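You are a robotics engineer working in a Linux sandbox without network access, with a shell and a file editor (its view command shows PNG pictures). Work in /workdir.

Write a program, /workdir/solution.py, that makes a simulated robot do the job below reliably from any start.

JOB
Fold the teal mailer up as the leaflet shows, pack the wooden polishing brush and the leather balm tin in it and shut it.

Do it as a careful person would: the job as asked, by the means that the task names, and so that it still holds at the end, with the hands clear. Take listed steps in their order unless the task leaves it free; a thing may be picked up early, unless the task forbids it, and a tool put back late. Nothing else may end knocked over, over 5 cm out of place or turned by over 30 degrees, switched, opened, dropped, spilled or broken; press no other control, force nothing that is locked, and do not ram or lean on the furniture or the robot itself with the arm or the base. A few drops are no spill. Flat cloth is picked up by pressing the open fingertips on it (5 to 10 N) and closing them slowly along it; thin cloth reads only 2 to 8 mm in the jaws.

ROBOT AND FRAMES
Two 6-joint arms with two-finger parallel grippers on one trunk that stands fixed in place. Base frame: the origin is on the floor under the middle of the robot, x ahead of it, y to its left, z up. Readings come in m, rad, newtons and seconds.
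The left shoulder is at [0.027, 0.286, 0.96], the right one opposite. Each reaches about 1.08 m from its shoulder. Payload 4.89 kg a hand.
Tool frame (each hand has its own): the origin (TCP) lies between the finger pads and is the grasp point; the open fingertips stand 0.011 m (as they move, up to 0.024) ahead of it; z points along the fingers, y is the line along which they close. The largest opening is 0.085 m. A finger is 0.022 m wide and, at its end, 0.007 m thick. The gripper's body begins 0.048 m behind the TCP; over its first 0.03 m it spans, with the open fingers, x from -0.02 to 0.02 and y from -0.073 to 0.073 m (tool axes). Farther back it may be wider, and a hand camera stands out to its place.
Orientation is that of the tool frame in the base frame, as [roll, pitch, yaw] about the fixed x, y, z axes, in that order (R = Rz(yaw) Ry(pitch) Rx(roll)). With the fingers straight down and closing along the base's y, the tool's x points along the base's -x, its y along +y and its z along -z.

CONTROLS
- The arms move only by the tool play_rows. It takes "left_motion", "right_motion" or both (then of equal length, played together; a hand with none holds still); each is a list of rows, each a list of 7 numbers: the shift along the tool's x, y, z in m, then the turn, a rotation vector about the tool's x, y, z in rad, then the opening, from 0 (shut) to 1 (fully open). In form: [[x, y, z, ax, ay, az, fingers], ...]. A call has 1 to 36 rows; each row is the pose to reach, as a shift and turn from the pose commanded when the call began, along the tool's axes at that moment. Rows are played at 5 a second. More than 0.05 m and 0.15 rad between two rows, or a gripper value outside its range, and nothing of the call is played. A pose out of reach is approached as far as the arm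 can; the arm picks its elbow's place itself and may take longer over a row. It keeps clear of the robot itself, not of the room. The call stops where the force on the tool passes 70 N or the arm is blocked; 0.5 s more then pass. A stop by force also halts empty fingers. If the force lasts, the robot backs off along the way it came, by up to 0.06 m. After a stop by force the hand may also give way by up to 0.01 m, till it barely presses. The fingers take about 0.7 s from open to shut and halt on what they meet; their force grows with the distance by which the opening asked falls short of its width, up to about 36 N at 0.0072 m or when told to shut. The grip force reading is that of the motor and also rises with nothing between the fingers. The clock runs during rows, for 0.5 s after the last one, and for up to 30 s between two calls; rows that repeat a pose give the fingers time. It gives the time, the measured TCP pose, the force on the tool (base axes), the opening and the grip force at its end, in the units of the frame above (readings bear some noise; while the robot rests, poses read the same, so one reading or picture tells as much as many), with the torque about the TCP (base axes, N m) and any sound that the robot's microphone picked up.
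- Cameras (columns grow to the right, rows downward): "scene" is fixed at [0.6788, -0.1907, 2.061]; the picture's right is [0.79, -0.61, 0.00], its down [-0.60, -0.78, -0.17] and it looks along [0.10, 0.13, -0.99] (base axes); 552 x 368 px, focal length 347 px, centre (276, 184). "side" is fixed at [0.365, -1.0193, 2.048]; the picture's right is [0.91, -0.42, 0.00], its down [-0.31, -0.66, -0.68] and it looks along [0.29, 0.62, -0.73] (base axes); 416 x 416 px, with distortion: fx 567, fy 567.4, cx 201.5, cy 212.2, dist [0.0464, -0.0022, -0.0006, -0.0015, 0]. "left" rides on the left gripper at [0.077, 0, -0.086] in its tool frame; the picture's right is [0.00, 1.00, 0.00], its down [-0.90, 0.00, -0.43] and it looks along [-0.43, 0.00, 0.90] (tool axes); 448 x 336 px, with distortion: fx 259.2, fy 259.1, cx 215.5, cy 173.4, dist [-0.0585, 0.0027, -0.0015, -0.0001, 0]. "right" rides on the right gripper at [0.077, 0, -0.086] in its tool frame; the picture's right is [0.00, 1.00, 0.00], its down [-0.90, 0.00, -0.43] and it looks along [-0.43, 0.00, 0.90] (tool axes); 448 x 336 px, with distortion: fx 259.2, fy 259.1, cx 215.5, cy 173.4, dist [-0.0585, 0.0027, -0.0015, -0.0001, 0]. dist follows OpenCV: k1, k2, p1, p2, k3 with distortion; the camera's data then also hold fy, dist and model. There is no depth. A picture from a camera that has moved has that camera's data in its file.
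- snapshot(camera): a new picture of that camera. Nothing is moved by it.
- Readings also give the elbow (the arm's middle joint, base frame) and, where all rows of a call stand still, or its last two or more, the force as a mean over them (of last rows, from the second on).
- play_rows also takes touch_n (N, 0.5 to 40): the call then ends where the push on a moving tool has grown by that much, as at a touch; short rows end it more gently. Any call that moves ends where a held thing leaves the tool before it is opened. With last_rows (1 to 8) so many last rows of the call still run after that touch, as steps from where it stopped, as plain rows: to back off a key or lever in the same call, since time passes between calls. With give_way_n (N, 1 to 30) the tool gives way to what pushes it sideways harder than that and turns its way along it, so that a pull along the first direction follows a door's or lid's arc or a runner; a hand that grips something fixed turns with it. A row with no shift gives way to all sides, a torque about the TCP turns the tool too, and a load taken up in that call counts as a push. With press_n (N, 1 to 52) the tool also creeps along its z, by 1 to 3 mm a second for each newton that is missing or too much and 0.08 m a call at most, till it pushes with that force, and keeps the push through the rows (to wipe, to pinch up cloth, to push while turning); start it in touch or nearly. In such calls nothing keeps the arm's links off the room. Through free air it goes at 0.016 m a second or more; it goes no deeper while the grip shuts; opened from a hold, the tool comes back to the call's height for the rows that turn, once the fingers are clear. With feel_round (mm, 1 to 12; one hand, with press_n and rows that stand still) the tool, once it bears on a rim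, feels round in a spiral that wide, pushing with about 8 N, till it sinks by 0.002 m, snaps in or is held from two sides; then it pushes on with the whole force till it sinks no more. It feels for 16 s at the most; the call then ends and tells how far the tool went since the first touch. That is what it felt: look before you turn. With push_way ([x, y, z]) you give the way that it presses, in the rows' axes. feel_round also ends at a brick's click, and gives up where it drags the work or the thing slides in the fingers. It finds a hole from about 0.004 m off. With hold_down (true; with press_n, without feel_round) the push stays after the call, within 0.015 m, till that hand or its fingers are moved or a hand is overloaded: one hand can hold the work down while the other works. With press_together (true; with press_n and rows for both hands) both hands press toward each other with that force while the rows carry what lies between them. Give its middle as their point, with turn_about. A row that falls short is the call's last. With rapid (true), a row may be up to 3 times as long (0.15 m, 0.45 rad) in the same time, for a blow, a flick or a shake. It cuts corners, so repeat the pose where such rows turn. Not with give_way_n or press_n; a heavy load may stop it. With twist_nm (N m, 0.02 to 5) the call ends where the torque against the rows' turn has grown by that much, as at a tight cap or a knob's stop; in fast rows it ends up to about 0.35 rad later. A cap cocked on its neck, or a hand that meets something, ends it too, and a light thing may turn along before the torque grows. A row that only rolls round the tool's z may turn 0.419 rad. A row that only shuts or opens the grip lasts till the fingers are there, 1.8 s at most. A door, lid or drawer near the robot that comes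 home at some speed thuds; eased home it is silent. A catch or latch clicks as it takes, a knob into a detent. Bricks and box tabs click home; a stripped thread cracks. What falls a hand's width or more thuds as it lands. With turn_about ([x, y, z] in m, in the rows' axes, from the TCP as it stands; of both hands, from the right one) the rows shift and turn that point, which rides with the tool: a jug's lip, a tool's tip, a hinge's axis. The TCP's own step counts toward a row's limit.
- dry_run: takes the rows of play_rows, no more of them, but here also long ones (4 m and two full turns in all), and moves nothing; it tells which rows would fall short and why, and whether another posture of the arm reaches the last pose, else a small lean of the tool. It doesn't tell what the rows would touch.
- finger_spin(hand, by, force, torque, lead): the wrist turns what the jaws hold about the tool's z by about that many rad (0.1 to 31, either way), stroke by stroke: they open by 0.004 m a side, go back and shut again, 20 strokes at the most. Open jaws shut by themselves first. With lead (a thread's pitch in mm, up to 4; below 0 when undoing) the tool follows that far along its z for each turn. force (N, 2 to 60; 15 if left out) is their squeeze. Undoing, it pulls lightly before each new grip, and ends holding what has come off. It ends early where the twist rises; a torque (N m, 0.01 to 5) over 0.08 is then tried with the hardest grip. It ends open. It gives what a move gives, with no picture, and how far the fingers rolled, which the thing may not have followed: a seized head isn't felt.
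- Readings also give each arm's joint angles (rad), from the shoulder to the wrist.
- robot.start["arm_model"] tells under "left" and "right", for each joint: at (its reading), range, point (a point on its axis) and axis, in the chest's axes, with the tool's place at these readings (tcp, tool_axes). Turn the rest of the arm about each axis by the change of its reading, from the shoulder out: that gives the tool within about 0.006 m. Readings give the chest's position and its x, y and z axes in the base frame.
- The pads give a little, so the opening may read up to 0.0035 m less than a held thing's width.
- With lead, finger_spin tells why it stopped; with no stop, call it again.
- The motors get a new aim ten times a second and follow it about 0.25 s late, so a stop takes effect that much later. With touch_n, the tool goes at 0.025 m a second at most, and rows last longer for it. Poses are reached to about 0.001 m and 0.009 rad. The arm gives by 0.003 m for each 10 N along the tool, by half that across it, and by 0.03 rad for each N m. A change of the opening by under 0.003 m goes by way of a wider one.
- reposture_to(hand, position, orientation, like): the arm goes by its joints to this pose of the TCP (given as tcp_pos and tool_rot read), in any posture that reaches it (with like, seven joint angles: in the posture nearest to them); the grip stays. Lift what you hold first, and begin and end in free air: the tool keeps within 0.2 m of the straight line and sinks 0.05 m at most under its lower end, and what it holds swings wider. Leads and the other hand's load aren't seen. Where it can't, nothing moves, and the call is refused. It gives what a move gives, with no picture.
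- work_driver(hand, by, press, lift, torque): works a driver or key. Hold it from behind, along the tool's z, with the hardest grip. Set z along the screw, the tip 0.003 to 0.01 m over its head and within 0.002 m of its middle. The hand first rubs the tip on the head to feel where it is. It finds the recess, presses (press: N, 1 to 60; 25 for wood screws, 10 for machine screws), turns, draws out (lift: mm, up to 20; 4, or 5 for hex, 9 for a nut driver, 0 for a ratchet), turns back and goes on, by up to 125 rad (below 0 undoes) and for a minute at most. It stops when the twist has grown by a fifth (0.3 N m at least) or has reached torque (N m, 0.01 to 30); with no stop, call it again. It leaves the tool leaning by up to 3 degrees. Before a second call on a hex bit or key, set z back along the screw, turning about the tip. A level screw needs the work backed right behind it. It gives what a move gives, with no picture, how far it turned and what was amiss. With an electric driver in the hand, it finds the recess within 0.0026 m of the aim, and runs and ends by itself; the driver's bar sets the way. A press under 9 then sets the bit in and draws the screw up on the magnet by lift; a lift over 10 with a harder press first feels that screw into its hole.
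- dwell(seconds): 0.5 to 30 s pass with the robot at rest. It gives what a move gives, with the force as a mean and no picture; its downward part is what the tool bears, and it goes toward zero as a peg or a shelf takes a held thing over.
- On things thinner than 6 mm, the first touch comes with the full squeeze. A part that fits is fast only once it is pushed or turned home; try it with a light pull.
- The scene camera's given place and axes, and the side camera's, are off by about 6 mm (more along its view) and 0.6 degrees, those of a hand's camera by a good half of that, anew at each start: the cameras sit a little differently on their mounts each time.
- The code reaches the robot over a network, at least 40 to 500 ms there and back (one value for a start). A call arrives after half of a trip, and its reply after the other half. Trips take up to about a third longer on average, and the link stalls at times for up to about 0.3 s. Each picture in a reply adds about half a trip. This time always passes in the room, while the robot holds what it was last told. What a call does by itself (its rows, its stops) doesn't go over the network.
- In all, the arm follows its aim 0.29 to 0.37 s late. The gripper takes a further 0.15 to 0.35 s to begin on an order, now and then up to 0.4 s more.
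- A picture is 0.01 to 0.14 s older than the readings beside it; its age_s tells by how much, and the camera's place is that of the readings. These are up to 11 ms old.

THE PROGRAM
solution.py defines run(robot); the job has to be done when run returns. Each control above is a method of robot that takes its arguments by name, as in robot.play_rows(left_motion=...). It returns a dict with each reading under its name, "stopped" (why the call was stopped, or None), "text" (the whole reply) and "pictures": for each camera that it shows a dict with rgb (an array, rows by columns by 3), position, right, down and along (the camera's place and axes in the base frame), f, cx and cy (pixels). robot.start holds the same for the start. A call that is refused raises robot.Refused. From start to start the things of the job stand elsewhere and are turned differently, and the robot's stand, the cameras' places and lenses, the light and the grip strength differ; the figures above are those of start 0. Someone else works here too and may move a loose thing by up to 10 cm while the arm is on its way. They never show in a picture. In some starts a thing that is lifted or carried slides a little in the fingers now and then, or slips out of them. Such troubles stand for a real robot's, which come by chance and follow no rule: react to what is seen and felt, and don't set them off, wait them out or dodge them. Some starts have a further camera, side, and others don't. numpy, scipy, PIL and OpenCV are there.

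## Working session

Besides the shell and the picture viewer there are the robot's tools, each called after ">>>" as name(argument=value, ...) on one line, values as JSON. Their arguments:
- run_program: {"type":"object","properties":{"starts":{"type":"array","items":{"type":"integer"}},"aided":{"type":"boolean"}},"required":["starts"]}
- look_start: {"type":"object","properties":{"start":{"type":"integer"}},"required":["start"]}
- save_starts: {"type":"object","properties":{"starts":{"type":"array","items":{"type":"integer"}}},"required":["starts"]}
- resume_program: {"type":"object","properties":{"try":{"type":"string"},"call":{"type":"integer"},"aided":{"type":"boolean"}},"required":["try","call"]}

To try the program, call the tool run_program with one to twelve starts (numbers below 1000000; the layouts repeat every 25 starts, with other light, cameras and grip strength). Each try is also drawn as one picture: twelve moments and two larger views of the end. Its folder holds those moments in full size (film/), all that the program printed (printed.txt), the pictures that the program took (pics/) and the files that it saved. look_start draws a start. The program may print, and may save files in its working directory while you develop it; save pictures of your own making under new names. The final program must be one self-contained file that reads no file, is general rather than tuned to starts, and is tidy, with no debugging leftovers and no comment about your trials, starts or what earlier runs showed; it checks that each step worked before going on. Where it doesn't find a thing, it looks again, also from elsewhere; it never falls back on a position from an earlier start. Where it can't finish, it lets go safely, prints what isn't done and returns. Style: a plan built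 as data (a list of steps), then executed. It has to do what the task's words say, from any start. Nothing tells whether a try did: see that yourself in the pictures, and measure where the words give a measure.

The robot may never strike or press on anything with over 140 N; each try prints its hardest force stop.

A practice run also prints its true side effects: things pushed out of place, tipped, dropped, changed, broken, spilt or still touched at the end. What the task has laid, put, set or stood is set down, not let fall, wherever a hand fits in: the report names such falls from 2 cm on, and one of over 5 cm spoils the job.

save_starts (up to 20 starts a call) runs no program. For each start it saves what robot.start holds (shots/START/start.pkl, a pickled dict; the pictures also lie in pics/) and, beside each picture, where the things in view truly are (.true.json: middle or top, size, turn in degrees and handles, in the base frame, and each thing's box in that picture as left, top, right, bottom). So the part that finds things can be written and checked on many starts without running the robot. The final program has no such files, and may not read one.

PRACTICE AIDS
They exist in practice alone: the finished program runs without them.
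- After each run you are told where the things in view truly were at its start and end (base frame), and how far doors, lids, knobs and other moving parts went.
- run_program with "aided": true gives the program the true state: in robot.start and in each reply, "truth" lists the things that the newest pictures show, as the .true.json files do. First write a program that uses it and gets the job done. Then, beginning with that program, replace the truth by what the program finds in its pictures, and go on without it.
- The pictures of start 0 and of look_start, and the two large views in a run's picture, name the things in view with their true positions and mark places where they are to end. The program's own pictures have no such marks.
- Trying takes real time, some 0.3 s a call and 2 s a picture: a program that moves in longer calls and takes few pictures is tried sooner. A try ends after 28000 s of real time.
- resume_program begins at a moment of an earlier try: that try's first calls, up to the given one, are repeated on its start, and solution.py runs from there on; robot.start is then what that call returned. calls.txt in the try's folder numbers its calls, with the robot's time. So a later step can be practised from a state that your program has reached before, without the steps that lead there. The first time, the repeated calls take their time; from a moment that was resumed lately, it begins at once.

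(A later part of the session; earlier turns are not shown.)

```bash
cd /workdir && for s in 114 115 116 117 118 119 120 121; do echo == $s; grep -n "INJECT\|PRINT\|ajar" runs/039_start$s/log.txt | cut -c1-170; done
```

```text
== 114
10:INJECT raise the back wall call 4 row 1/4 t=44 L [1, 1, 0] R [0, 1, 0] w 0 60  TRUE [-2, 0, 10],-0 F=-2
12:PRINT Trying to raise the back wall: inj; the back wall stands at 1 degrees.
23:INJECT raise the front wall call 4 row 9/12 t=98 L [4, 1, 29] R [-4, 0, 0] l[3, -1, 15] r[-1, 0, 3] w 0 0  TRUE [-1, -1, 1],-0 F=114 B=78 lw=8
25:PRINT Trying to raise the front wall: inj; the front wall stands at 57 degrees.
36:INJECT fold the left ears in call 3 row 11/14 t=166 L [0, 1, 1] R [-6, 0, 32] r[1, 0, 15] w 0 0  TRUE [0, 0, 1],-0 F=78 B=72 lfe=123 lw=8 rfe=78 rbe=76
38:PRINT Trying to fold the left ears in: inj; the left front ear stands at 63 degrees; the left back ear stands at -1 degrees.
52:INJECT lock the left side wall call 5 row 4/6 t=247 L [-1, 1, 4] R [0, 0, 0] l[0, 0, 2] w 52 40  TRUE [5, -57, 1],1 F=80 B=77 lfe=89 lbe=89 lw=7 low=87 lwt=25 liw=11 r
54:PRINT Trying to lock the left side wall: inj; the left outer wall stands at 53 degrees; the left wall top stands at 20 degrees; the left inner wall stands at 13 degree
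69:INJECT lock the right side wall call 3 row 7/17 t=326 L [0, 0, 29] R [-1, -1, 1] l[3, 1, 15] w 0 40  TRUE [4, 2, 1],-2 F=85 B=85 lfe=90 lbe=90 low=90 lwt=93 liw=86 rfe
71:PRINT Trying to lock the right side wall: inj; the right outer wall stands at 31 degrees; the right wall top stands at 3 degrees; the right inner wall stands at 1 degr
81:INJECT fold the left wing in call 3 row 5/9 t=382 L [3, 0, 1] R [-3, -1, 31] l[0, 2, 1] r[2, 0, 14] w 0 0  TRUE [-1, -1, 1],-0 F=85 B=88 lbe=90 lw=23 low=90 lwt=93 liw
83:PRINT Trying to fold the left wing in: inj; the left wing stands at 8 degrees.
119:INJECT shut the lid call 3 row 6/8 t=523 L [0, -1, 12] R [0, 1, 3] l[2, 0, 7] w 0 75  TRUE [0, 1, 1],-0 F=85 B=91 L=21 T=87 lfe=90 lbe=90 lw=101 low=90 lwt=92 liw=88 
121:PRINT Trying to shut the lid: inj; the lid stands at 6 degrees; the tuck flap stands at 56 degrees.
130:   ajar 0.3
131:PRINT The mailer is folded, packed and shut.
== 115
11:INJECT raise the back wall call 7 row 3/4 t=60 L [2, 3, -1] R [2, 0, 32] l[-1, 1, 2] r[1, 1, 13] w 0 62  TRUE [0, 0, 1],-0 B=41 L=8 lw=17
14:PRINT Trying to raise the back wall: inj; the back wall stands at 14 degrees.
25:INJECT raise the front wall call 3 row 4/12 t=122 L [-3, 1, 28] R [-2, 0, -4] l[1, 1, 15] w 0 0  TRUE [-1, 0, 1],-1 F=18 B=78 lw=7
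27:PRINT Trying to raise the front wall: inj; the front wall stands at 6 degrees.
45:INJECT crease the left side wall call 3 row 6/17 t=232 L [-1, 2, -1] R [-2, 0, 30] r[1, 1, 15] w 20 0  TRUE [0, 1, 1],0 F=74 B=70 lfe=83 lbe=78 low=57 lwt=4 liw=3 rfe=
47:PRINT Trying to crease the left side wall: inj; the left outer wall stands at 26 degrees; the left wall top stands at 6 degrees; the left inner wall stands at -2 degre
57:INJECT lock the left side wall call 8 row 4/7 t=291 L [-3, 2, 39] R [0, 0, 6] l[0, 0, 17] r[-1, 1, 3] w 9 41 heard: click, click  TRUE [2, 0, 1],-0 B=87 lfe=90 lbe=90 
61:INJECT lock the right side wall call 4 row 9/17 t=328 L [-2, 0, 33] R [0, -1, -1] l[2, -2, 15] w 0 52  TRUE [0, 1, 1],-0 F=88 B=84 lfe=90 lbe=90 low=90 lwt=87 liw=92 r
63:PRINT Trying to lock the right side wall: inj; the right outer wall stands at 39 degrees; the right wall top stands at 3 degrees; the right inner wall stands at 1 degr
79:INJECT fold the right wing in call 4 row 2/8 t=422 L [-2, 3, 28] R [1, -2, 1] l[1, -1, 14] w 0 0  TRUE [-1, 0, 1],0 F=87 B=91 lfe=90 lbe=90 low=90 lwt=86 liw=93 rbe=90
81:PRINT Trying to fold the right wing in: inj; the right wing stands at 50 degrees.
111:INJECT shut the lid call 4 row 3/8 t=559 L [0, 0, 16] R [0, 0, 2] l[2, 0, 8] w 0 80  TRUE [-1, 0, 1],0 F=87 B=86 L=6 T=57 lfe=90 lbe=90 lw=101 low=90 lwt=86 liw=94 rw
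113:PRINT Trying to shut the lid: inj; the lid stands at 5 degrees; the tuck flap stands at 45 degrees.
122:   ajar 1.0
123:PRINT The mailer is folded, packed and shut.
== 116
10:INJECT raise the back wall call 4 row 1/4 t=50 L [0, 0, -1] R [1, 0, -1] w 0 60  TRUE [-1, 0, 10],-1 F=-2
12:PRINT Trying to raise the back wall: inj; the back wall stands at 0 degrees.
23:INJECT raise the front wall call 4 row 8/11 t=107 L [-3, -1, 32] R [-5, 1, -1] l[3, 0, 16] r[-3, 1, 1] w 0 0  TRUE [0, 0, 1],-0 F=111 B=79 lw=8
25:PRINT Trying to raise the front wall: inj; the front wall stands at 56 degrees.
43:INJECT crease the left side wall call 3 row 6/17 t=208 L [-3, 1, 0] R [0, 1, 28] l[-3, 1, -1] r[4, -1, 13] w 20 0  TRUE [2, 0, 1],-1 F=74 B=71 lfe=81 lbe=76 low=53 lwt
45:PRINT Trying to crease the left side wall: inj; the left outer wall stands at 24 degrees; the left wall top stands at 3 degrees; the left inner wall stands at -0 degre
55:INJECT lock the left side wall call 8 row 2/7 t=261 L [-5, 3, 43] R [0, 0, 9] l[0, 0, 20] r[-1, 1, 4] w 10 40  TRUE [7, 0, 1],-3 B=83 lfe=90 lbe=90 lw=7 low=90 lwt=69 
57:PRINT Trying to lock the left side wall: inj; the left outer wall stands at 49 degrees; the left wall top stands at 51 degrees; the left inner wall stands at 53 degree
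72:INJECT lock the right side wall call 6 row 2/7 t=353 L [-3, 2, 31] R [1, 0, 0] l[2, -1, 16] w 0 0  TRUE [1, 0, 1],-0 F=89 B=90 lfe=90 lbe=90 low=90 lwt=93 liw=86 rfe=8
74:PRINT Trying to lock the right side wall: inj; the right outer wall stands at -2 degrees; the right wall top stands at 1 degrees; the right inner wall stands at 4 degr
85:INJECT fold the left wing in call 4 row 5/9 t=423 L [3, 1, 0] R [0, 0, 31] r[1, 2, 18] w 0 0  TRUE [0, -1, 1],-1 F=89 B=90 lbe=90 lw=21 low=90 lwt=93 liw=86 rfe=90 rbe
87:PRINT Trying to fold the left wing in: inj; the left wing stands at 9 degrees.
93:INJECT fold the right wing in call 3 row 7/9 t=467 L [0, 1, 30] R [3, -1, 0] l[1, -2, 14] r[1, -1, 2] w 0 0  TRUE [1, 0, 1],-0 F=89 B=91 lfe=90 lbe=90 low=90 lwt=92 li
95:PRINT Trying to fold the right wing in: inj; the right wing stands at 22 degrees.
131:   ajar 0.8
132:PRINT The mailer is folded, packed and shut.
== 117
11:INJECT raise the back wall call 7 row 1/4 t=66 L [2, 2, -1] R [1, -2, 31] r[0, 1, 14] w 0 62  TRUE [0, -1, 1],-1 B=11 L=6 lw=21
14:PRINT Trying to raise the back wall: inj; the back wall stands at 2 degrees.
25:INJECT raise the front wall call 3 row 8/12 t=136 L [-2, 1, 27] R [-5, 0, -3] l[1, -1, 14] r[-2, 1, 2] w 0 0  TRUE [0, 0, 1],-0 F=98 B=79 lw=8
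27:PRINT Trying to raise the front wall: inj; the front wall stands at 50 degrees.
33:INJECT fold the right ears in call 4 row 4/14 t=184 L [-2, 0, 35] R [-1, 0, 0] l[3, -1, 17] w 0 0  TRUE [0, 0, 1],-1 F=80 B=79 lw=8
35:PRINT Trying to fold the right ears in: inj; the right front ear stands at -2 degrees; the right back ear stands at 2 degrees.
53:INJECT lock the left side wall call 6 row 3/6 t=311 L [0, -1, 2] R [0, 0, 8] r[0, 0, 4] w 52 42  TRUE [1, 0, 1],-1 B=91 lfe=90 lbe=90 lw=6 low=89 lwt=91 liw=23 rfe=81 
55:PRINT Trying to lock the left side wall: inj; the front wall stands at 70 degrees; the left outer wall stands at 51 degrees; the left wall top stands at 35 degrees; th
68:INJECT lock the right side wall call 3 row 11/17 t=399 L [1, 0, 29] R [0, -1, 1] l[4, 1, 15] w 0 52  TRUE [9, 1, 1],0 F=88 B=87 lfe=90 lbe=90 low=90 lwt=93 liw=86 rfe=
70:PRINT Trying to lock the right side wall: inj; the right outer wall stands at 44 degrees; the right wall top stands at 2 degrees; the right inner wall stands at 1 degr
80:INJECT fold the left wing in call 4 row 5/9 t=468 L [2, 1, -1] R [-1, 0, 33] r[2, 1, 15] w 0 0  TRUE [0, 0, 1],-1 F=88 B=90 lbe=90 lw=21 low=90 lwt=93 liw=86 rfe=90 rb
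82:PRINT Trying to fold the left wing in: inj; the left wing stands at 9 degrees.
124:   ajar 0.7
125:PRINT The mailer is folded, packed and shut.
== 118
11:INJECT raise the back wall call 7 row 1/4 t=60 L [2, 2, -2] R [1, 0, 34] r[2, 2, 12] w 0 62  TRUE [0, 0, 1],-0 B=10 L=6 lw=22
14:PRINT Trying to raise the back wall: inj; the back wall stands at 1 degrees.
25:INJECT raise the front wall call 4 row 8/12 t=128 L [-1, -1, 33] R [-4, 0, -2] l[1, 1, 16] r[-2, 1, 3] w 0 0  TRUE [-1, 1, 1],0 F=99 B=79 lw=8
27:PRINT Trying to raise the front wall: inj; the front wall stands at 50 degrees.
62:INJECT lock the right side wall call 7 row 3/7 t=320 L [3, -3, 30] R [-2, 0, 38] l[3, -3, 16] r[0, 2, 18] w 0 10  TRUE [8, 2, 1],-0 F=86 B=86 lfe=90 lbe=90 low=90 lwt=
67:INJECT fold the left wing in call 4 row 6/9 t=360 L [2, 2, 0] R [1, 0, 32] l[-3, 1, 3] r[1, 1, 17] w 0 0  TRUE [-1, -1, 1],-0 F=86 B=91 lbe=90 lw=36 low=90 lwt=92 liw=
69:PRINT Trying to fold the left wing in: inj; the left wing stands at 16 degrees.
80:INJECT crease the tuck flap call 3 row 2/4 t=435 L [0, -1, 14] R [0, 0, -1] l[1, 0, 4] w 0 60  TRUE [-1, -1, 3],-0 F=86 B=86 lfe=90 lbe=90 lw=102 low=90 lwt=91 liw=89 
82:PRINT Trying to crease the tuck flap: inj; the tuck flap stands at 3 degrees.
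108:INJECT shut the lid call 5 row 2/5 t=551 L [1, -1, 15] R [-1, 1, 3] l[0, 1, 9] r[-1, 1, 2] w 0 60  TRUE [0, 1, 1],-0 F=86 B=91 L=32 T=103 lfe=90 lbe=90 lw=102 low=90 
110:PRINT Trying to shut the lid: inj; the lid stands at 12 degrees; the tuck flap stands at 54 degrees.
119:   ajar 0.4
120:PRINT The mailer is folded, packed and shut.
== 119
18:INJECT raise the front wall call 4 row 8/12 t=81 L [-1, -1, 31] R [-4, 1, -1] l[3, 0, 15] r[-2, 0, 3] w 0 0  TRUE [0, 0, 1],-0 F=97 B=78 lw=7
20:PRINT Trying to raise the front wall: inj; the front wall stands at 48 degrees.
32:INJECT fold the left ears in call 4 row 4/6 t=150 L [0, 0, 1] R [-2, 0, 32] r[1, 0, 15] w 0 0  TRUE [0, 0, 1],1 F=75 B=73 lfe=82 lw=7 rfe=80 rbe=77
34:PRINT Trying to fold the left ears in: inj; the left back ear stands at -1 degrees.
50:INJECT lock the left side wall call 8 row 2/7 t=257 L [-3, 0, 41] R [2, 0, 6] l[1, -2, 20] r[0, -1, 3] w 10 40  TRUE [4, -2, 1],-1 B=91 lfe=90 lbe=90 lw=6 low=90 lwt=7
52:PRINT Trying to lock the left side wall: inj; the front wall stands at 70 degrees; the left outer wall stands at 52 degrees; the left wall top stands at 54 degrees; th
65:INJECT lock the right side wall call 3 row 7/14 t=331 L [-4, 1, 32] R [1, 0, 0] l[2, 0, 15] w 0 0  TRUE [0, 2, 1],0 F=91 B=84 lfe=90 lbe=90 low=90 lwt=87 liw=92 rfe=69
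67:PRINT Trying to lock the right side wall: inj; the right front ear stands at 69 degrees; the right outer wall stands at -1 degrees; the right wall top stands at 4 degr
88:INJECT fold the right wing in call 3 row 3/9 t=434 L [-2, 2, 29] R [1, 0, 0] l[2, -2, 15] w 0 0  TRUE [0, 1, 1],0 F=90 B=87 lfe=90 lbe=90 low=90 lwt=87 liw=92 rbe=90 r
90:PRINT Trying to fold the right wing in: inj; the right wing stands at 2 degrees.
119:INJECT shut the lid call 3 row 2/8 t=548 L [-2, 0, 14] R [0, 1, 1] l[1, 0, 7] w 0 80  TRUE [0, 2, 1],-0 F=90 B=85 L=2 T=58 lfe=90 lbe=90 lw=101 low=90 lwt=87 liw=93 r
121:PRINT Trying to shut the lid: inj; the lid stands at 4 degrees; the tuck flap stands at 45 degrees.
130:   ajar 0.7
131:PRINT The mailer is folded, packed and shut.
== 120
18:INJECT raise the front wall call 4 row 7/11 t=93 L [-1, -2, 32] R [-4, 1, -2] l[2, -1, 16] r[-2, 0, 2] w 0 0  TRUE [-1, 0, 1],0 F=98 B=80 lw=7
20:PRINT Trying to raise the front wall: inj; the front wall stands at 49 degrees.
26:INJECT fold the right ears in call 4 row 3/14 t=140 L [-4, 2, 34] R [0, 0, 1] l[0, 0, 17] w 0 0  TRUE [-1, 0, 1],0 F=80 B=79 lw=7
28:PRINT Trying to fold the right ears in: inj; the right front ear stands at -1 degrees; the right back ear stands at 1 degrees.
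41:INJECT crease the left side wall call 3 row 12/17 t=228 L [-1, 2, 1] R [1, 0, 27] l[0, 0, 2] r[2, 1, 14] w 52 0  TRUE [3, 2, 1],-2 F=74 B=71 lfe=104 lbe=102 low=94 lwt
43:PRINT Trying to crease the left side wall: inj; the left wall top stands at 9 degrees.
60:INJECT lock the right side wall call 4 row 3/6 t=338 L [4, -1, 28] R [-1, 0, 4] l[4, -2, 15] w 0 53  TRUE [13, 4, 1],2 F=87 B=87 lfe=90 lbe=90 low=90 lwt=93 liw=86 rfe
62:PRINT Trying to lock the right side wall: inj; the right outer wall stands at 49 degrees; the right wall top stands at 35 degrees; the right inner wall stands at 26 de
73:INJECT fold the left wing in call 4 row 7/9 t=420 L [4, 1, -1] R [-1, -1, 32] r[3, 0, 15] w 0 0  TRUE [-1, 0, 1],0 F=87 B=91 lbe=90 lw=45 low=90 lwt=93 liw=87 rfe=90 r
75:PRINT Trying to fold the left wing in: inj; the left wing stands at 21 degrees.
86:INJECT crease the tuck flap call 4 row 1/4 t=498 L [-2, 0, 17] R [0, 0, 0] l[-2, 0, 7] w 0 60  TRUE [0, 0, 1],1 F=87 B=87 lfe=90 lbe=90 lw=101 low=90 lwt=92 liw=88 rw=
88:PRINT Trying to crease the tuck flap: inj; the tuck flap stands at 2 degrees.
119:   ajar 0.8
120:PRINT The mailer is folded, packed and shut.
== 121
18:INJECT raise the front wall call 4 row 4/11 t=90 L [0, -2, 31] R [-2, 0, -4] l[2, 0, 17] w 0 0  TRUE [0, 0, 1],0 F=39 B=79 lw=7
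20:PRINT Trying to raise the front wall: inj; the front wall stands at 17 degrees.
27:INJECT fold the right ears in call 4 row 3/6 t=136 L [-2, 1, 31] R [-1, -1, 0] l[1, 0, 15] w 0 0  TRUE [-1, 0, 1],-0 F=75 B=79 rfe=80
29:PRINT Trying to fold the right ears in: inj; the right back ear stands at 1 degrees.
42:INJECT crease the left side wall call 4 row 6/17 t=226 L [-1, 1, -2] R [-2, -1, 32] r[3, 1, 15] w 20 0  TRUE [0, 0, 1],-0 F=74 B=71 lfe=80 lbe=79 low=55 lwt=4 liw=3 rf
44:PRINT Trying to crease the left side wall: inj; the left outer wall stands at 25 degrees; the left wall top stands at 2 degrees; the left inner wall stands at 1 degree
62:INJECT lock the right side wall call 5 row 7/10 t=323 L [0, 0, 4] R [0, 0, -1] l[0, 0, 2] w 0 19  TRUE [9, 2, 1],1 F=90 B=86 lfe=90 lbe=90 low=90 lwt=94 liw=85 rfe=90 
64:PRINT Trying to lock the right side wall: inj; the right outer wall stands at 49 degrees; the right wall top stands at 60 degrees; the right inner wall stands at 51 de
108:INJECT shut the lid call 3 row 4/8 t=536 L [-1, 2, 14] R [0, -1, 2] l[1, 1, 7] w 0 80  TRUE [0, 1, 1],-0 F=90 B=89 L=10 T=65 lfe=90 lbe=90 lw=101 low=90 lwt=94 liw=86
110:PRINT Trying to shut the lid: inj; the lid stands at 3 degrees; the tuck flap stands at 46 degrees.
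119:   ajar 0.6
120:PRINT The mailer is folded, packed and shut.
```

```bash
cd /workdir && sed -n 1,230p src/b_sight.py
```

```text
# The mailer's dimensions in its own frame (mm): u toward the lid, v to the left.
HALF_DEPTH, HALF_WIDTH, HEIGHT, CARD = 63.5, 103.3, 63.0, 3.0
EAR_CREASE, WING_CREASE, LID, FLAP = 100.0, 91.5, 123.8, 57.2
BEVEL = 4.0          # how far the counter's rounded nose stands out from the line that shows


def blank():
    """The sheet's panels, parents first: name -> (parent, point on the crease, its axis, outline, edges that are creases)."""
    def whole(half):
        return half + [(u, -v) for u, v in half[::-1]]
    panels = {
        "base": (None, (0, 0), (0, 1), whole([(-63.5, 103.3), (63.5, 103.3)]), (0, 1, 2, 3)),
        "front wall": ("base", (-63.5, 0), (0, 1), whole([(-127, 100), (-63.5, 100)]), (0, 1, 2)),
        "back wall": ("base", (63.5, 0), (0, -1), whole([(63.5, 100), (126.5, 100)]), (0, 1, 2, 3)),
        "lid": ("back wall", (126.5, 0), (0, -1), whole([(126.5, 91.5), (250.3, 91.5)]), (0, 1, 2, 3)),
        "tuck flap": ("lid", (250.3, 0), (0, -1), whole([(250.3, 87.5), (292, 87.5), (302.5, 82), (307.5, 71)]), (7,))}
    ear = [(67, 100), (67, 156), (70, 159.5), (109, 159.5), (122, 136), (124.5, 100)]
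    wing = [(128, 91.5), (135, 111.5), (150, 128), (165, 138), (182, 146), (225, 146), (243, 91.5)]
    for hand, side in SIDE.items():
        for name, parent, outline, creases in (
                ("front ear", "front wall", [(-u, v) for u, v in ear], (5,)),
                ("back ear", "back wall", ear, (5,)),
                ("wing", "lid", wing, (6,)),
                ("outer wall", "base", [(-65, 103.3), (-65, 166.2), (65, 166.2), (65, 103.3)], (1, 3)),
                ("wall top", hand + " outer wall", [(-61, 166.2), (-61, 172.9), (61, 172.9), (61, 166.2)], (1, 3)),
                ("inner wall", hand + " wall top", [(-61, 172.9), (-58, 233.3), (58, 233.3), (61, 172.9)], (3,))):
            outline = [(u, side * v) for u, v in outline]
            panels[f"{hand} {name}"] = (parent, outline[0], (side, 0), outline, creases)
    return panels


class Mailer:
    """The mailer's shape for a given state: a dict of its place (x, y, z, yaw) and of each crease's angle."""

    def __init__(self):
        self.panels = blank()
        self.names = list(self.panels)
        self.outlines, samples = [], []
        self.borders = np.zeros((len(self.names), 8, 3))
        for k, (_, _, _, outline, creases) in enumerate(self.panels.values()):
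            corners = np.array(outline, float)
            self.outlines.append(corners)
            for e, (a, b) in enumerate(zip(corners, np.roll(corners, -1, 0))):
                length = np.linalg.norm(b - a)
                normal = np.array([b[1] - a[1], a[0] - b[0]]) / length
                normal *= np.sign(normal @ (a - corners.mean(0)))
                self.borders[k, e] = *normal, -normal @ a
                count = int(length / 7)
                samples += [(*(a + (b - a) * (i + 0.5) / count), *normal, k, e not in creases) for i in range(count)]
        samples = np.array(samples)
        self.spots, self.normals = samples[:, :2], samples[:, 2:4]
        self.owner, self.cut = samples[:, 4].astype(int), samples[:, 5] > 0

    def placed(self, state):
        """Each panel's rotation and shift, which take its place in the flat sheet (mm) to the base frame (mm)."""
        turns = Rotation.from_rotvec([np.radians(state.get(name, 0.0)) * np.array([*panel[2], 0])
                                      for name, panel in self.panels.items()]).as_matrix()
        R, t = np.empty((len(turns), 3, 3)), np.empty((len(turns), 3))
        R[0] = Frame(0, 0, 0, state["yaw"]).R
        t[0] = state["x"], state["y"], state["z"] + CARD / 2
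        for k, (parent, pivot, *_) in list(enumerate(self.panels.values()))[1:]:
            p = self.names.index(parent)
            R[k] = R[p] @ turns[k]
            t[k] = t[p] + (R[p] - R[k])[:, :2] @ pivot
        return R, t

    def edge_points(self, R, t, eye, chosen=slice(None)):
        """The sampled edge points, on the face that is turned to the eye."""
        face = np.sign(np.einsum("ki,ki->k", eye - t, R[:, :, 2])) * CARD / 2
        owner = self.owner[chosen]
        return np.einsum("nij,nj->ni", R[owner], np.c_[self.spots[chosen], face[owner]]) + t[owner]

    def hits(self, R, t, eye, points):
        """Where the line of sight through each point meets each panel, 1 being at the point; infinite for a miss."""
        start = np.einsum("kij,ki->kj", R, eye - t)[:, None]
        way = (points - eye) @ R
        share = -start[..., 2] / np.where(abs(way[..., 2]) < 1e-9, 1e-9, way[..., 2])
        flat = start[..., :2] + share[..., None] * way[..., :2]
        outside = flat @ self.borders[..., :2].transpose(0, 2, 1) + self.borders[:, None, :, 2]
        return np.where((outside.max(2) <= 0) & (share > 0), share, np.inf)

    def contour(self, state, view):
        """The samples at which the teal should end in this view: their numbers, pixels and outward directions."""
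        R, t = self.placed(state)
        eye = view.eye(state)
        points = self.edge_points(R, t, eye)
        sight = points - eye
        far = np.linalg.norm(sight, axis=1)
        sight /= far[:, None]
        normals = np.einsum("nij,nj->ni", R[self.owner][:, :, :2], self.normals)
        across = np.cross(np.cross(R[self.owner][:, :, 2], normals), sight)
        across *= (np.sign(np.sum(across * normals, 1)) / (np.linalg.norm(across, axis=1) + 1e-9))[:, None]
        step = across * (2.5 * far / view.focal)[:, None]
        inner, outer = (self.hits(R, t, eye, points + way * step) for way in (-1, 1))
        shown = (inner.argmin(0) == self.owner) & np.isfinite(inner.min(0))
        raw_edge = self.cut & (np.sum(normals * sight, 1) < -0.45) & (outer.min(0) > 1 + 12 / far)
        pixels = view.project(points, state)
        outward = view.project(points + step, state) - pixels
        chosen = np.flatnonzero(shown & (np.isinf(outer.min(0)) | raw_edge) & view.sees(pixels))
        return chosen, pixels[chosen], outward[chosen] / np.linalg.norm(outward[chosen], axis=1)[:, None]

    def silhouette(self, state, view):
        R, t = self.placed(state)
        return view.draw([outline @ R[k, :, :2].T + t[k] for k, outline in enumerate(self.outlines)], state)


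def balanced(rgb):
    """The picture without its colour cast, judged first from all its dull pixels and then from the greyest of them."""
    pixels, cast = rgb[::2, ::2].reshape(-1, 3), np.ones(3, np.float32)
    pixels = pixels[(pixels.min(1) > 25) & (pixels.max(1) < 245)]
    for dull in (0.5, 0.22):
        even = pixels / cast
        grey = pixels[(np.ptp(even, axis=1) < dull * even.max(1)) & (even[:, 1] < 1.3 * even[:, 0])]
        if len(grey) > 200:
            cast = np.median(grey / grey[:, 1:2], axis=0)
    return rgb / cast


class View:
    """A picture with its camera's geometry and its colours, balanced to a neutral grey. Lengths are in mm."""

    def __init__(self, name, picture, gap=None):
        self.name, self.focal = name, picture["f"]
        self.place = np.array(picture["position"]) * 1000
        self.axes = np.array([picture[k] for k in ("right", "down", "along")])
        self.matrix = np.array([[self.focal, 0, picture["cx"]], [0, picture.get("fy", self.focal), picture["cy"]], [0, 0, 1]])
        self.dist = np.array(picture.get("dist", np.zeros(5)), float)
        red, green, blue = cv2.split(cv2.GaussianBlur(balanced(picture["rgb"].astype(np.float32)), (0, 0), 0.6))
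        self.bright, self.tint = green, green - red
        self.cool, self.warm = self.tint / (green + red + 10), (green - blue) / (green + blue + 10)
        self.teal = (self.cool > 0.13) & (abs(self.warm) < 0.08)
        self.free = np.ones(green.shape, bool) if gap is None else ~self.fingers(gap)

    def fingers(self, gap):
        """Where the hand's own fingers stand in its camera's picture."""
        tip, half = tip_reach(gap), gap / 2
        axes = np.array([[0, 1, 0], [-0.902, 0, -0.432], [-0.432, 0, 0.902]])
        pad = [(13, half - 2, tip + 2), (13, half + 10, tip + 2), (16, half - 3, tip - 42), (16, half + 16, tip - 36)]
        link = [(17, half + 14, tip - 30), (17, half + 35, tip - 44), (21, half - 3, tip - 40), (22, 0, -50), (22, 70, -62)]
        parts = [[(x * a, side * y, z) for x, y, z in part for a in (1, -1)] for side in (1, -1) for part in (pad, link)]
        return self.draw([(np.array(part) - [77, 0, -86]) @ axes.T @ self.axes + self.place for part in parts], {})

    def mount(self, state):
        """The small shift (mm) and turn (degrees) by which this camera sits off its given place."""
        return np.array([state.get((self.name, k), 0.0) for k in range(6)])

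    def eye(self, state):
        return self.place + self.mount(state)[:3] @ self.axes

    def turned(self, state):
        return Rotation.from_rotvec(self.mount(state)[3:], degrees=True).as_matrix() @ self.axes

    def project(self, points, state):
        seen = (points - self.eye(state)) @ self.turned(state).T
        x, y = np.clip(seen[:, :2] / np.maximum(seen[:, 2:], 1), -1.6, 1.6).T
        k1, k2, p1, p2, k3 = self.dist
        r2 = x * x + y * y
        bend = 1 + r2 * (k1 + r2 * (k2 + r2 * k3))
        bent = np.c_[x * bend + 2 * p1 * x * y + p2 * (r2 + 2 * x * x), y * bend + p1 * (r2 + 2 * y * y) + 2 * p2 * x * y]
        return bent * self.matrix.diagonal()[:2] + self.matrix[:2, 2]

    def ground(self, pixels, height, state):
        """The points at this height that the pixels show."""
        flat = cv2.undistortPoints(np.array(pixels, float).reshape(-1, 1, 2), self.matrix, self.dist)[:, 0]
        rays, eye = np.c_[flat, np.ones(len(flat))] @ self.turned(state), self.eye(state)
        return eye + rays * ((height - eye[2]) / np.minimum(rays[:, 2:], -0.05))

    def draw(self, parts, state):
        """The mask of these convex parts, each given by its corners."""
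        mask = np.zeros(self.bright.shape, np.uint8)
        pixels = np.round(self.project(np.concatenate(parts), state) * 16).astype(np.int32)
        for part in np.split(pixels, np.cumsum([len(p) for p in parts])[:-1]):
            cv2.fillConvexPoly(mask, cv2.convexHull(part), 1, shift=4)
        return mask > 0

    def sees(self, pixels):
        size = self.free.shape[::-1]
        x, y = np.clip(pixels, 0, np.subtract(size, 1)).round().astype(int).T
        return np.all((pixels > 3) & (pixels < np.subtract(size, 4)), axis=1) & self.free[y, x]

    def profile(self, image, pixels, outward, offsets):
        """The image's values along a short line through each pixel."""
        at = (pixels[:, None] + outward[:, None] * offsets[:, None]).astype(np.float32)
        return cv2.remap(image, at[..., 0], at[..., 1], cv2.INTER_LINEAR, borderMode=cv2.BORDER_REPLICATE)

    def teal_edge(self, pixels, outward, reach):
        """How far outward of each pixel the teal ends, the nearest such place within reach; NaN where there is none."""
        if not len(pixels):
            return np.zeros(0)
        offsets = np.arange(-reach - 2.5, reach + 2.6, 0.5)
        tint, cool = (self.profile(image, pixels, outward, offsets) for image in (self.tint, self.cool))
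        n, rows = len(offsets), np.arange(len(pixels))
        fall = tint[:, 2:n - 4] - tint[:, 4:n - 2]
        before, here, after = fall[:, 1:-3], fall[:, 2:-2], fall[:, 3:-1]
        inside, outside = cool[:, :n - 10], np.minimum(cool[:, 7:n - 3], cool[:, 10:])
        good = (here >= before) & (here > after) & (here > 2) & (inside > 0.13) & (outside < 0.55 * inside)
        best = np.where(good, abs(offsets[5:-5]), np.inf).argmin(1)
        before, here, after = before[rows, best], here[rows, best], after[rows, best]
        fine = 0.25 * (after - before) / np.maximum(2 * here - before - after, 1e-6)
        return np.where(good[rows, best], offsets[5:-5][best] + fine, np.nan)


MAILER = Mailer()


def overlap(state, views):
    """How well the mailer's silhouette covers the teal and nothing else."""
    score = 0.0
    for view in views:
        mask = MAILER.silhouette(state, view) & view.free
        teal = np.count_nonzero(mask & view.teal)
        score += teal - 0.7 * (np.count_nonzero(mask) - teal)
    return score


def evidence(state, views, reach=2.0):
    """For each panel, how many of the edge samples that should show do, and how many should."""
    counts = np.zeros((2, len(MAILER.names)))
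    for view in views:
        chosen, pixels, outward = MAILER.contour(state, view)
        found = np.isfinite(view.teal_edge(pixels, outward, reach))
        counts += [np.bincount(MAILER.owner[chosen], weights, len(MAILER.names)) for weights in (found, None)]
    return counts


def climb(state, score, steps, rounds=4):
    """Improves the score by trying each of the steps both ways, with ever smaller ones."""
    best = score(state)
```

```bash
cd /workdir && sed -n 230,440p src/b_sight.py
```

```text
    best = score(state)
    for size in 0.5 ** np.arange(rounds):
        improved = True
        while improved:
            improved = False
            for trial in [{**state, key: state[key] + way * size * step} for key, step in steps.items() for way in (1, -1)]:
                value = score(trial)
                if value > best:
                    state, best, improved = trial, value, True
    return state


def refine(state, views, spread, reaches=(9, 6, 4, 3, 2, 2)):
    """Pulls the model's edges onto those in the pictures. `spread` names what is free, and how far it is likely to be off."""
    keys, prior, stiffness = list(spread), state, 1 / np.array(list(spread.values()), float) ** 2

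    def offsets(trial, matches):
        R, t = MAILER.placed(trial)
        return np.concatenate([
            np.sum((view.project(MAILER.edge_points(R, t, view.eye(trial), chosen), trial) - seen) * outward, 1)
            for view, chosen, seen, outward in matches])
    for reach in reaches:
        matches = []
        for view in views:
            chosen, pixels, outward = MAILER.contour(state, view)
            shift = view.teal_edge(pixels, outward, reach)
            found = np.isfinite(shift)
            matches.append((view, chosen[found], (pixels + outward * shift[:, None])[found], outward[found]))
        error = offsets(state, matches)
        slope = np.array([offsets({**state, key: state.get(key, 0.0) + 0.1}, matches) - error for key in keys]).T / 0.1
        drift = np.array([state.get(key, 0.0) - prior.get(key, 0.0) for key in keys])
        step = np.zeros(len(keys))
        for _ in range(5):
            weight = 0.5 / (1 + ((error + slope @ step) / (0.3 * reach)) ** 2)
            curvature = slope.T @ (slope * weight[:, None]) + np.diag(stiffness)
            step = -np.linalg.solve(curvature, slope.T @ (weight * error) + stiffness * drift)
        state = {**state, **{key: state.get(key, 0.0) + d for key, d in zip(keys, step)}}
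    return state


def match(state, views):
    """How well the mailer's edges agree with the pictures."""
    found, due = evidence(state, views).sum(1)
    return found - 0.7 * (due - found)


def search(state, views, yaws, **free):
    """Lays the mailer on the largest patch of teal, whichever of these ways round fits best."""
    count, _, stats, centres = cv2.connectedComponentsWithStats(views[0].teal.astype(np.uint8))
    if count < 2:
        return state
    x, y, _ = views[0].ground(centres[1 + stats[1:, cv2.CC_STAT_AREA].argmax()], state["z"], state)[0]
    trials = []
    for yaw in yaws:
        trial = {**state, "x": x, "y": y, "yaw": yaw}
        shown = np.argwhere(MAILER.silhouette(trial, views[0]))[:, ::-1]
        if len(shown):
            dx, dy, _ = views[0].ground(shown.mean(0), state["z"], state)[0] - (x, y, 0)
            trials.append({**trial, "x": x - dx, "y": y - dy})

    def score(trial):
        return overlap(trial, views)
    best = sorted(trials + [state], key=score)[-3:]
    return max((climb(trial, score, {"x": 16, "y": 16, "yaw": 8, **free}) for trial in best), key=score)


def counter_edge(state, views):
    """The counter's front edge: the one straight line at the counter's height that shows in all the views."""
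    xs, ys = np.arange(state["x"] - 330, state["x"] - 10), np.arange(-420.0, 421, 10)
    points = np.array([(x, y, state["z"]) for y in ys for x in xs])
    steps = np.zeros((len(ys), len(xs)), np.float32)
    for view in views:
        pixels = view.project(points, state)
        at = pixels.reshape(len(ys), len(xs), 2).astype(np.float32)
        shade = np.log(cv2.remap(view.bright, at, None, cv2.INTER_LINEAR) + 10)
        card = cv2.remap(cv2.dilate(view.teal.astype(np.uint8), np.ones((9, 9))), at, None, cv2.INTER_NEAREST) > 0
        steps += np.minimum(abs(np.gradient(shade, axis=1)), 0.12) * (view.sees(pixels).reshape(card.shape) & ~card)
    steps = cv2.GaussianBlur(steps, (9, 1), 1.5)
    yaws = np.arange(-12, 12.1, 0.25)
    sums = np.array([sum(np.interp(xs - y * slant, xs, row, 0, 0) for y, row in zip(ys, steps))
                     for slant in np.tan(np.radians(yaws))])
    turn, place = np.unravel_index(sums.argmax(), sums.shape)
    return Frame((xs[place] - BEVEL) / 1000, 0, state["z"] / 1000, yaws[turn])


def agreement(state, views):
    """The share of the mailer's edges that show where they should."""
    found, due = evidence(state, views).sum(1)
    return found / max(due, 50)


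def track(state, views, result):
    """Fits the mailer's place and folds. The angles of `result` stand unless other ones fit the pictures clearly better."""
    def fit(trial, loose=4):
        folds = {name: loose if name in result else 4 for name in MAILER.names
                 if trial[name] > 10 or name in result or name == "lid"}
        return refine(trial, views, {"x": 30, "y": 30, "yaw": 15, **folds})

    def score(trial):
        return match(trial, views)

    def part(shares):
        angles = {name: state[name] + (result[name] - state[name]) * share for name, share in zip(result, shares)}
        return {**state, **angles, **{key: best[key] for key in ("x", "y", "yaw")}}
    guesses = [{**state, **result}, state] if result else [state]
    best = max(map(fit, guesses), key=score)
    if agreement(best, views) < 0.7:
        best = max((fit(search(guess, views, state["yaw"] + np.arange(-60, 61, 15))) for guess in guesses), key=score)
    if not result:
        return fit(best)
    ones = np.ones(len(result))
    wanted = fit(part(ones))
    shares = {tuple(ones * share) for share in (0.75, 0.5, 0.25, 0)} | {tuple(row) for row in 1 - np.eye(len(result))}
    other = max((fit(part(row), 10) for row in shares), key=score)
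    other = fit(climb(other, score, dict.fromkeys(result, 16), 3))
    return other if score(other) > score(wanted) + 35 else wanted


def gauge(state, views, name):
    """The angle of one crease that fits the pictures best."""
    state = max(({**state, name: angle} for angle in range(30, 100, 3)), key=lambda trial: match(trial, views))
    return refine(state, views, {name: 10}, (3, 2))[name]


def rounded_block(length, width, low, high, radius):
    return np.array([(a * (length / 2 - du), b * (width / 2 - dv), w) for a in (1, -1) for b in (1, -1) for du, dv, w in (
        (radius, 0, low), (0, radius, low), (radius, 0, high - radius), (0, radius, high - radius), (radius, radius, high))])


def cylinder(diameter, low, high):
    return np.array([(diameter / 2 * cos(a), diameter / 2 * sin(a), w) for a in range(0, 360, 15) for w in (low, high)])


def on_edge(shape):
    """The shape turned a quarter turn about its u axis, standing on the same spot."""
    u, v, w = shape.T
    return np.c_[u, w - w.mean(), v - v.min()]


def wood(view):
    return (view.cool < -0.06) & (view.warm > -0.6 * view.cool) & (view.warm < -2.3 * view.cool) & (view.bright > 70)


def wood_or_bristles(view):
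    return (view.cool < -0.06) & (view.warm > -0.4 * view.cool) & (view.warm < -2.3 * view.cool) & (view.bright > 25)


def green(view):
    return (view.cool > 0.065) & (view.warm > 0.03 + 0.08 * view.cool) & (view.warm < 0.22)


def bare_metal(view):
    return (abs(view.cool) < 0.06) & (abs(view.warm) < 0.1) & (view.bright > 50)


def metal_or_green(view):
    return bare_metal(view) | green(view)


def patches(mask):
    """A mask without small holes, specks and thin lines, and the outlines of its patches."""
    def outlines(image):
        return cv2.findContours(image, cv2.RETR_LIST, cv2.CHAIN_APPROX_NONE)[0]
    mask = cv2.morphologyEx(mask.astype(np.uint8), cv2.MORPH_CLOSE, np.ones((3, 3)))
    for outline in outlines(mask):
        if cv2.contourArea(outline) < 6000:
            cv2.drawContours(mask, [outline], 0, 1, cv2.FILLED)
    mask = cv2.morphologyEx(mask, cv2.MORPH_OPEN, np.ones((4, 4)))
    return mask, outlines(mask)


def spot(colour, shape, views, state, heights, allowed):
    """The frame under a thing of this colour and shape, at one of these heights and an allowed place, or None."""
    seen = [patches(colour(view) & view.free) for view in views]
    soft = [cv2.GaussianBlur(mask.astype(np.float32), (0, 0), 1.5) for mask, _ in seen]

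    def frame(pose):
        return Frame(*(pose[key] / 1000 for key in "xyz"), pose["yaw"])

    def drawn(pose, view):
        return view.draw([frame(pose).world(shape) * 1000], state) & view.free

    def score(pose):
        masks = [drawn(pose, view) for view in views]
        return sum(image[mask].sum() / np.sqrt(np.count_nonzero(mask) + 1) for image, mask in zip(soft, masks))

    def guesses(view, outline):
        for z in heights:
            spots = view.ground(outline, z + shape[:, 2].max() - 3, state)
            (x, y), sides, yaw = cv2.minAreaRect(spots[:, :2].astype(np.float32))
            long, wide = np.sort(sides)[::-1] / np.ptp(shape, axis=0)[:2]
            pose = {"x": x, "y": y, "z": z, "yaw": yaw + 90 * (sides[0] < sides[1])}
            if allowed(frame(pose).origin) and 0.7 < long < 1.35 and 0.4 < wide < 1.8:
                yield pose
    best, likeness = None, 0.45
    for view, (mask, outlines) in zip(views, seen):
        for outline in outlines:
            pose = max(guesses(view, outline), key=score, default=None)
            if pose:
                pose = climb(pose, score, {"x": 4, "y": 4, "yaw": 4})
                patch, model = cv2.drawContours(np.zeros_like(mask), [outline], 0, 1, cv2.FILLED) & mask > 0, drawn(pose, view)
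                common = np.count_nonzero(patch & model) / (np.count_nonzero(patch | model) + 1)
                if common > likeness:
                    best, likeness = frame(pose), common
    return best
```

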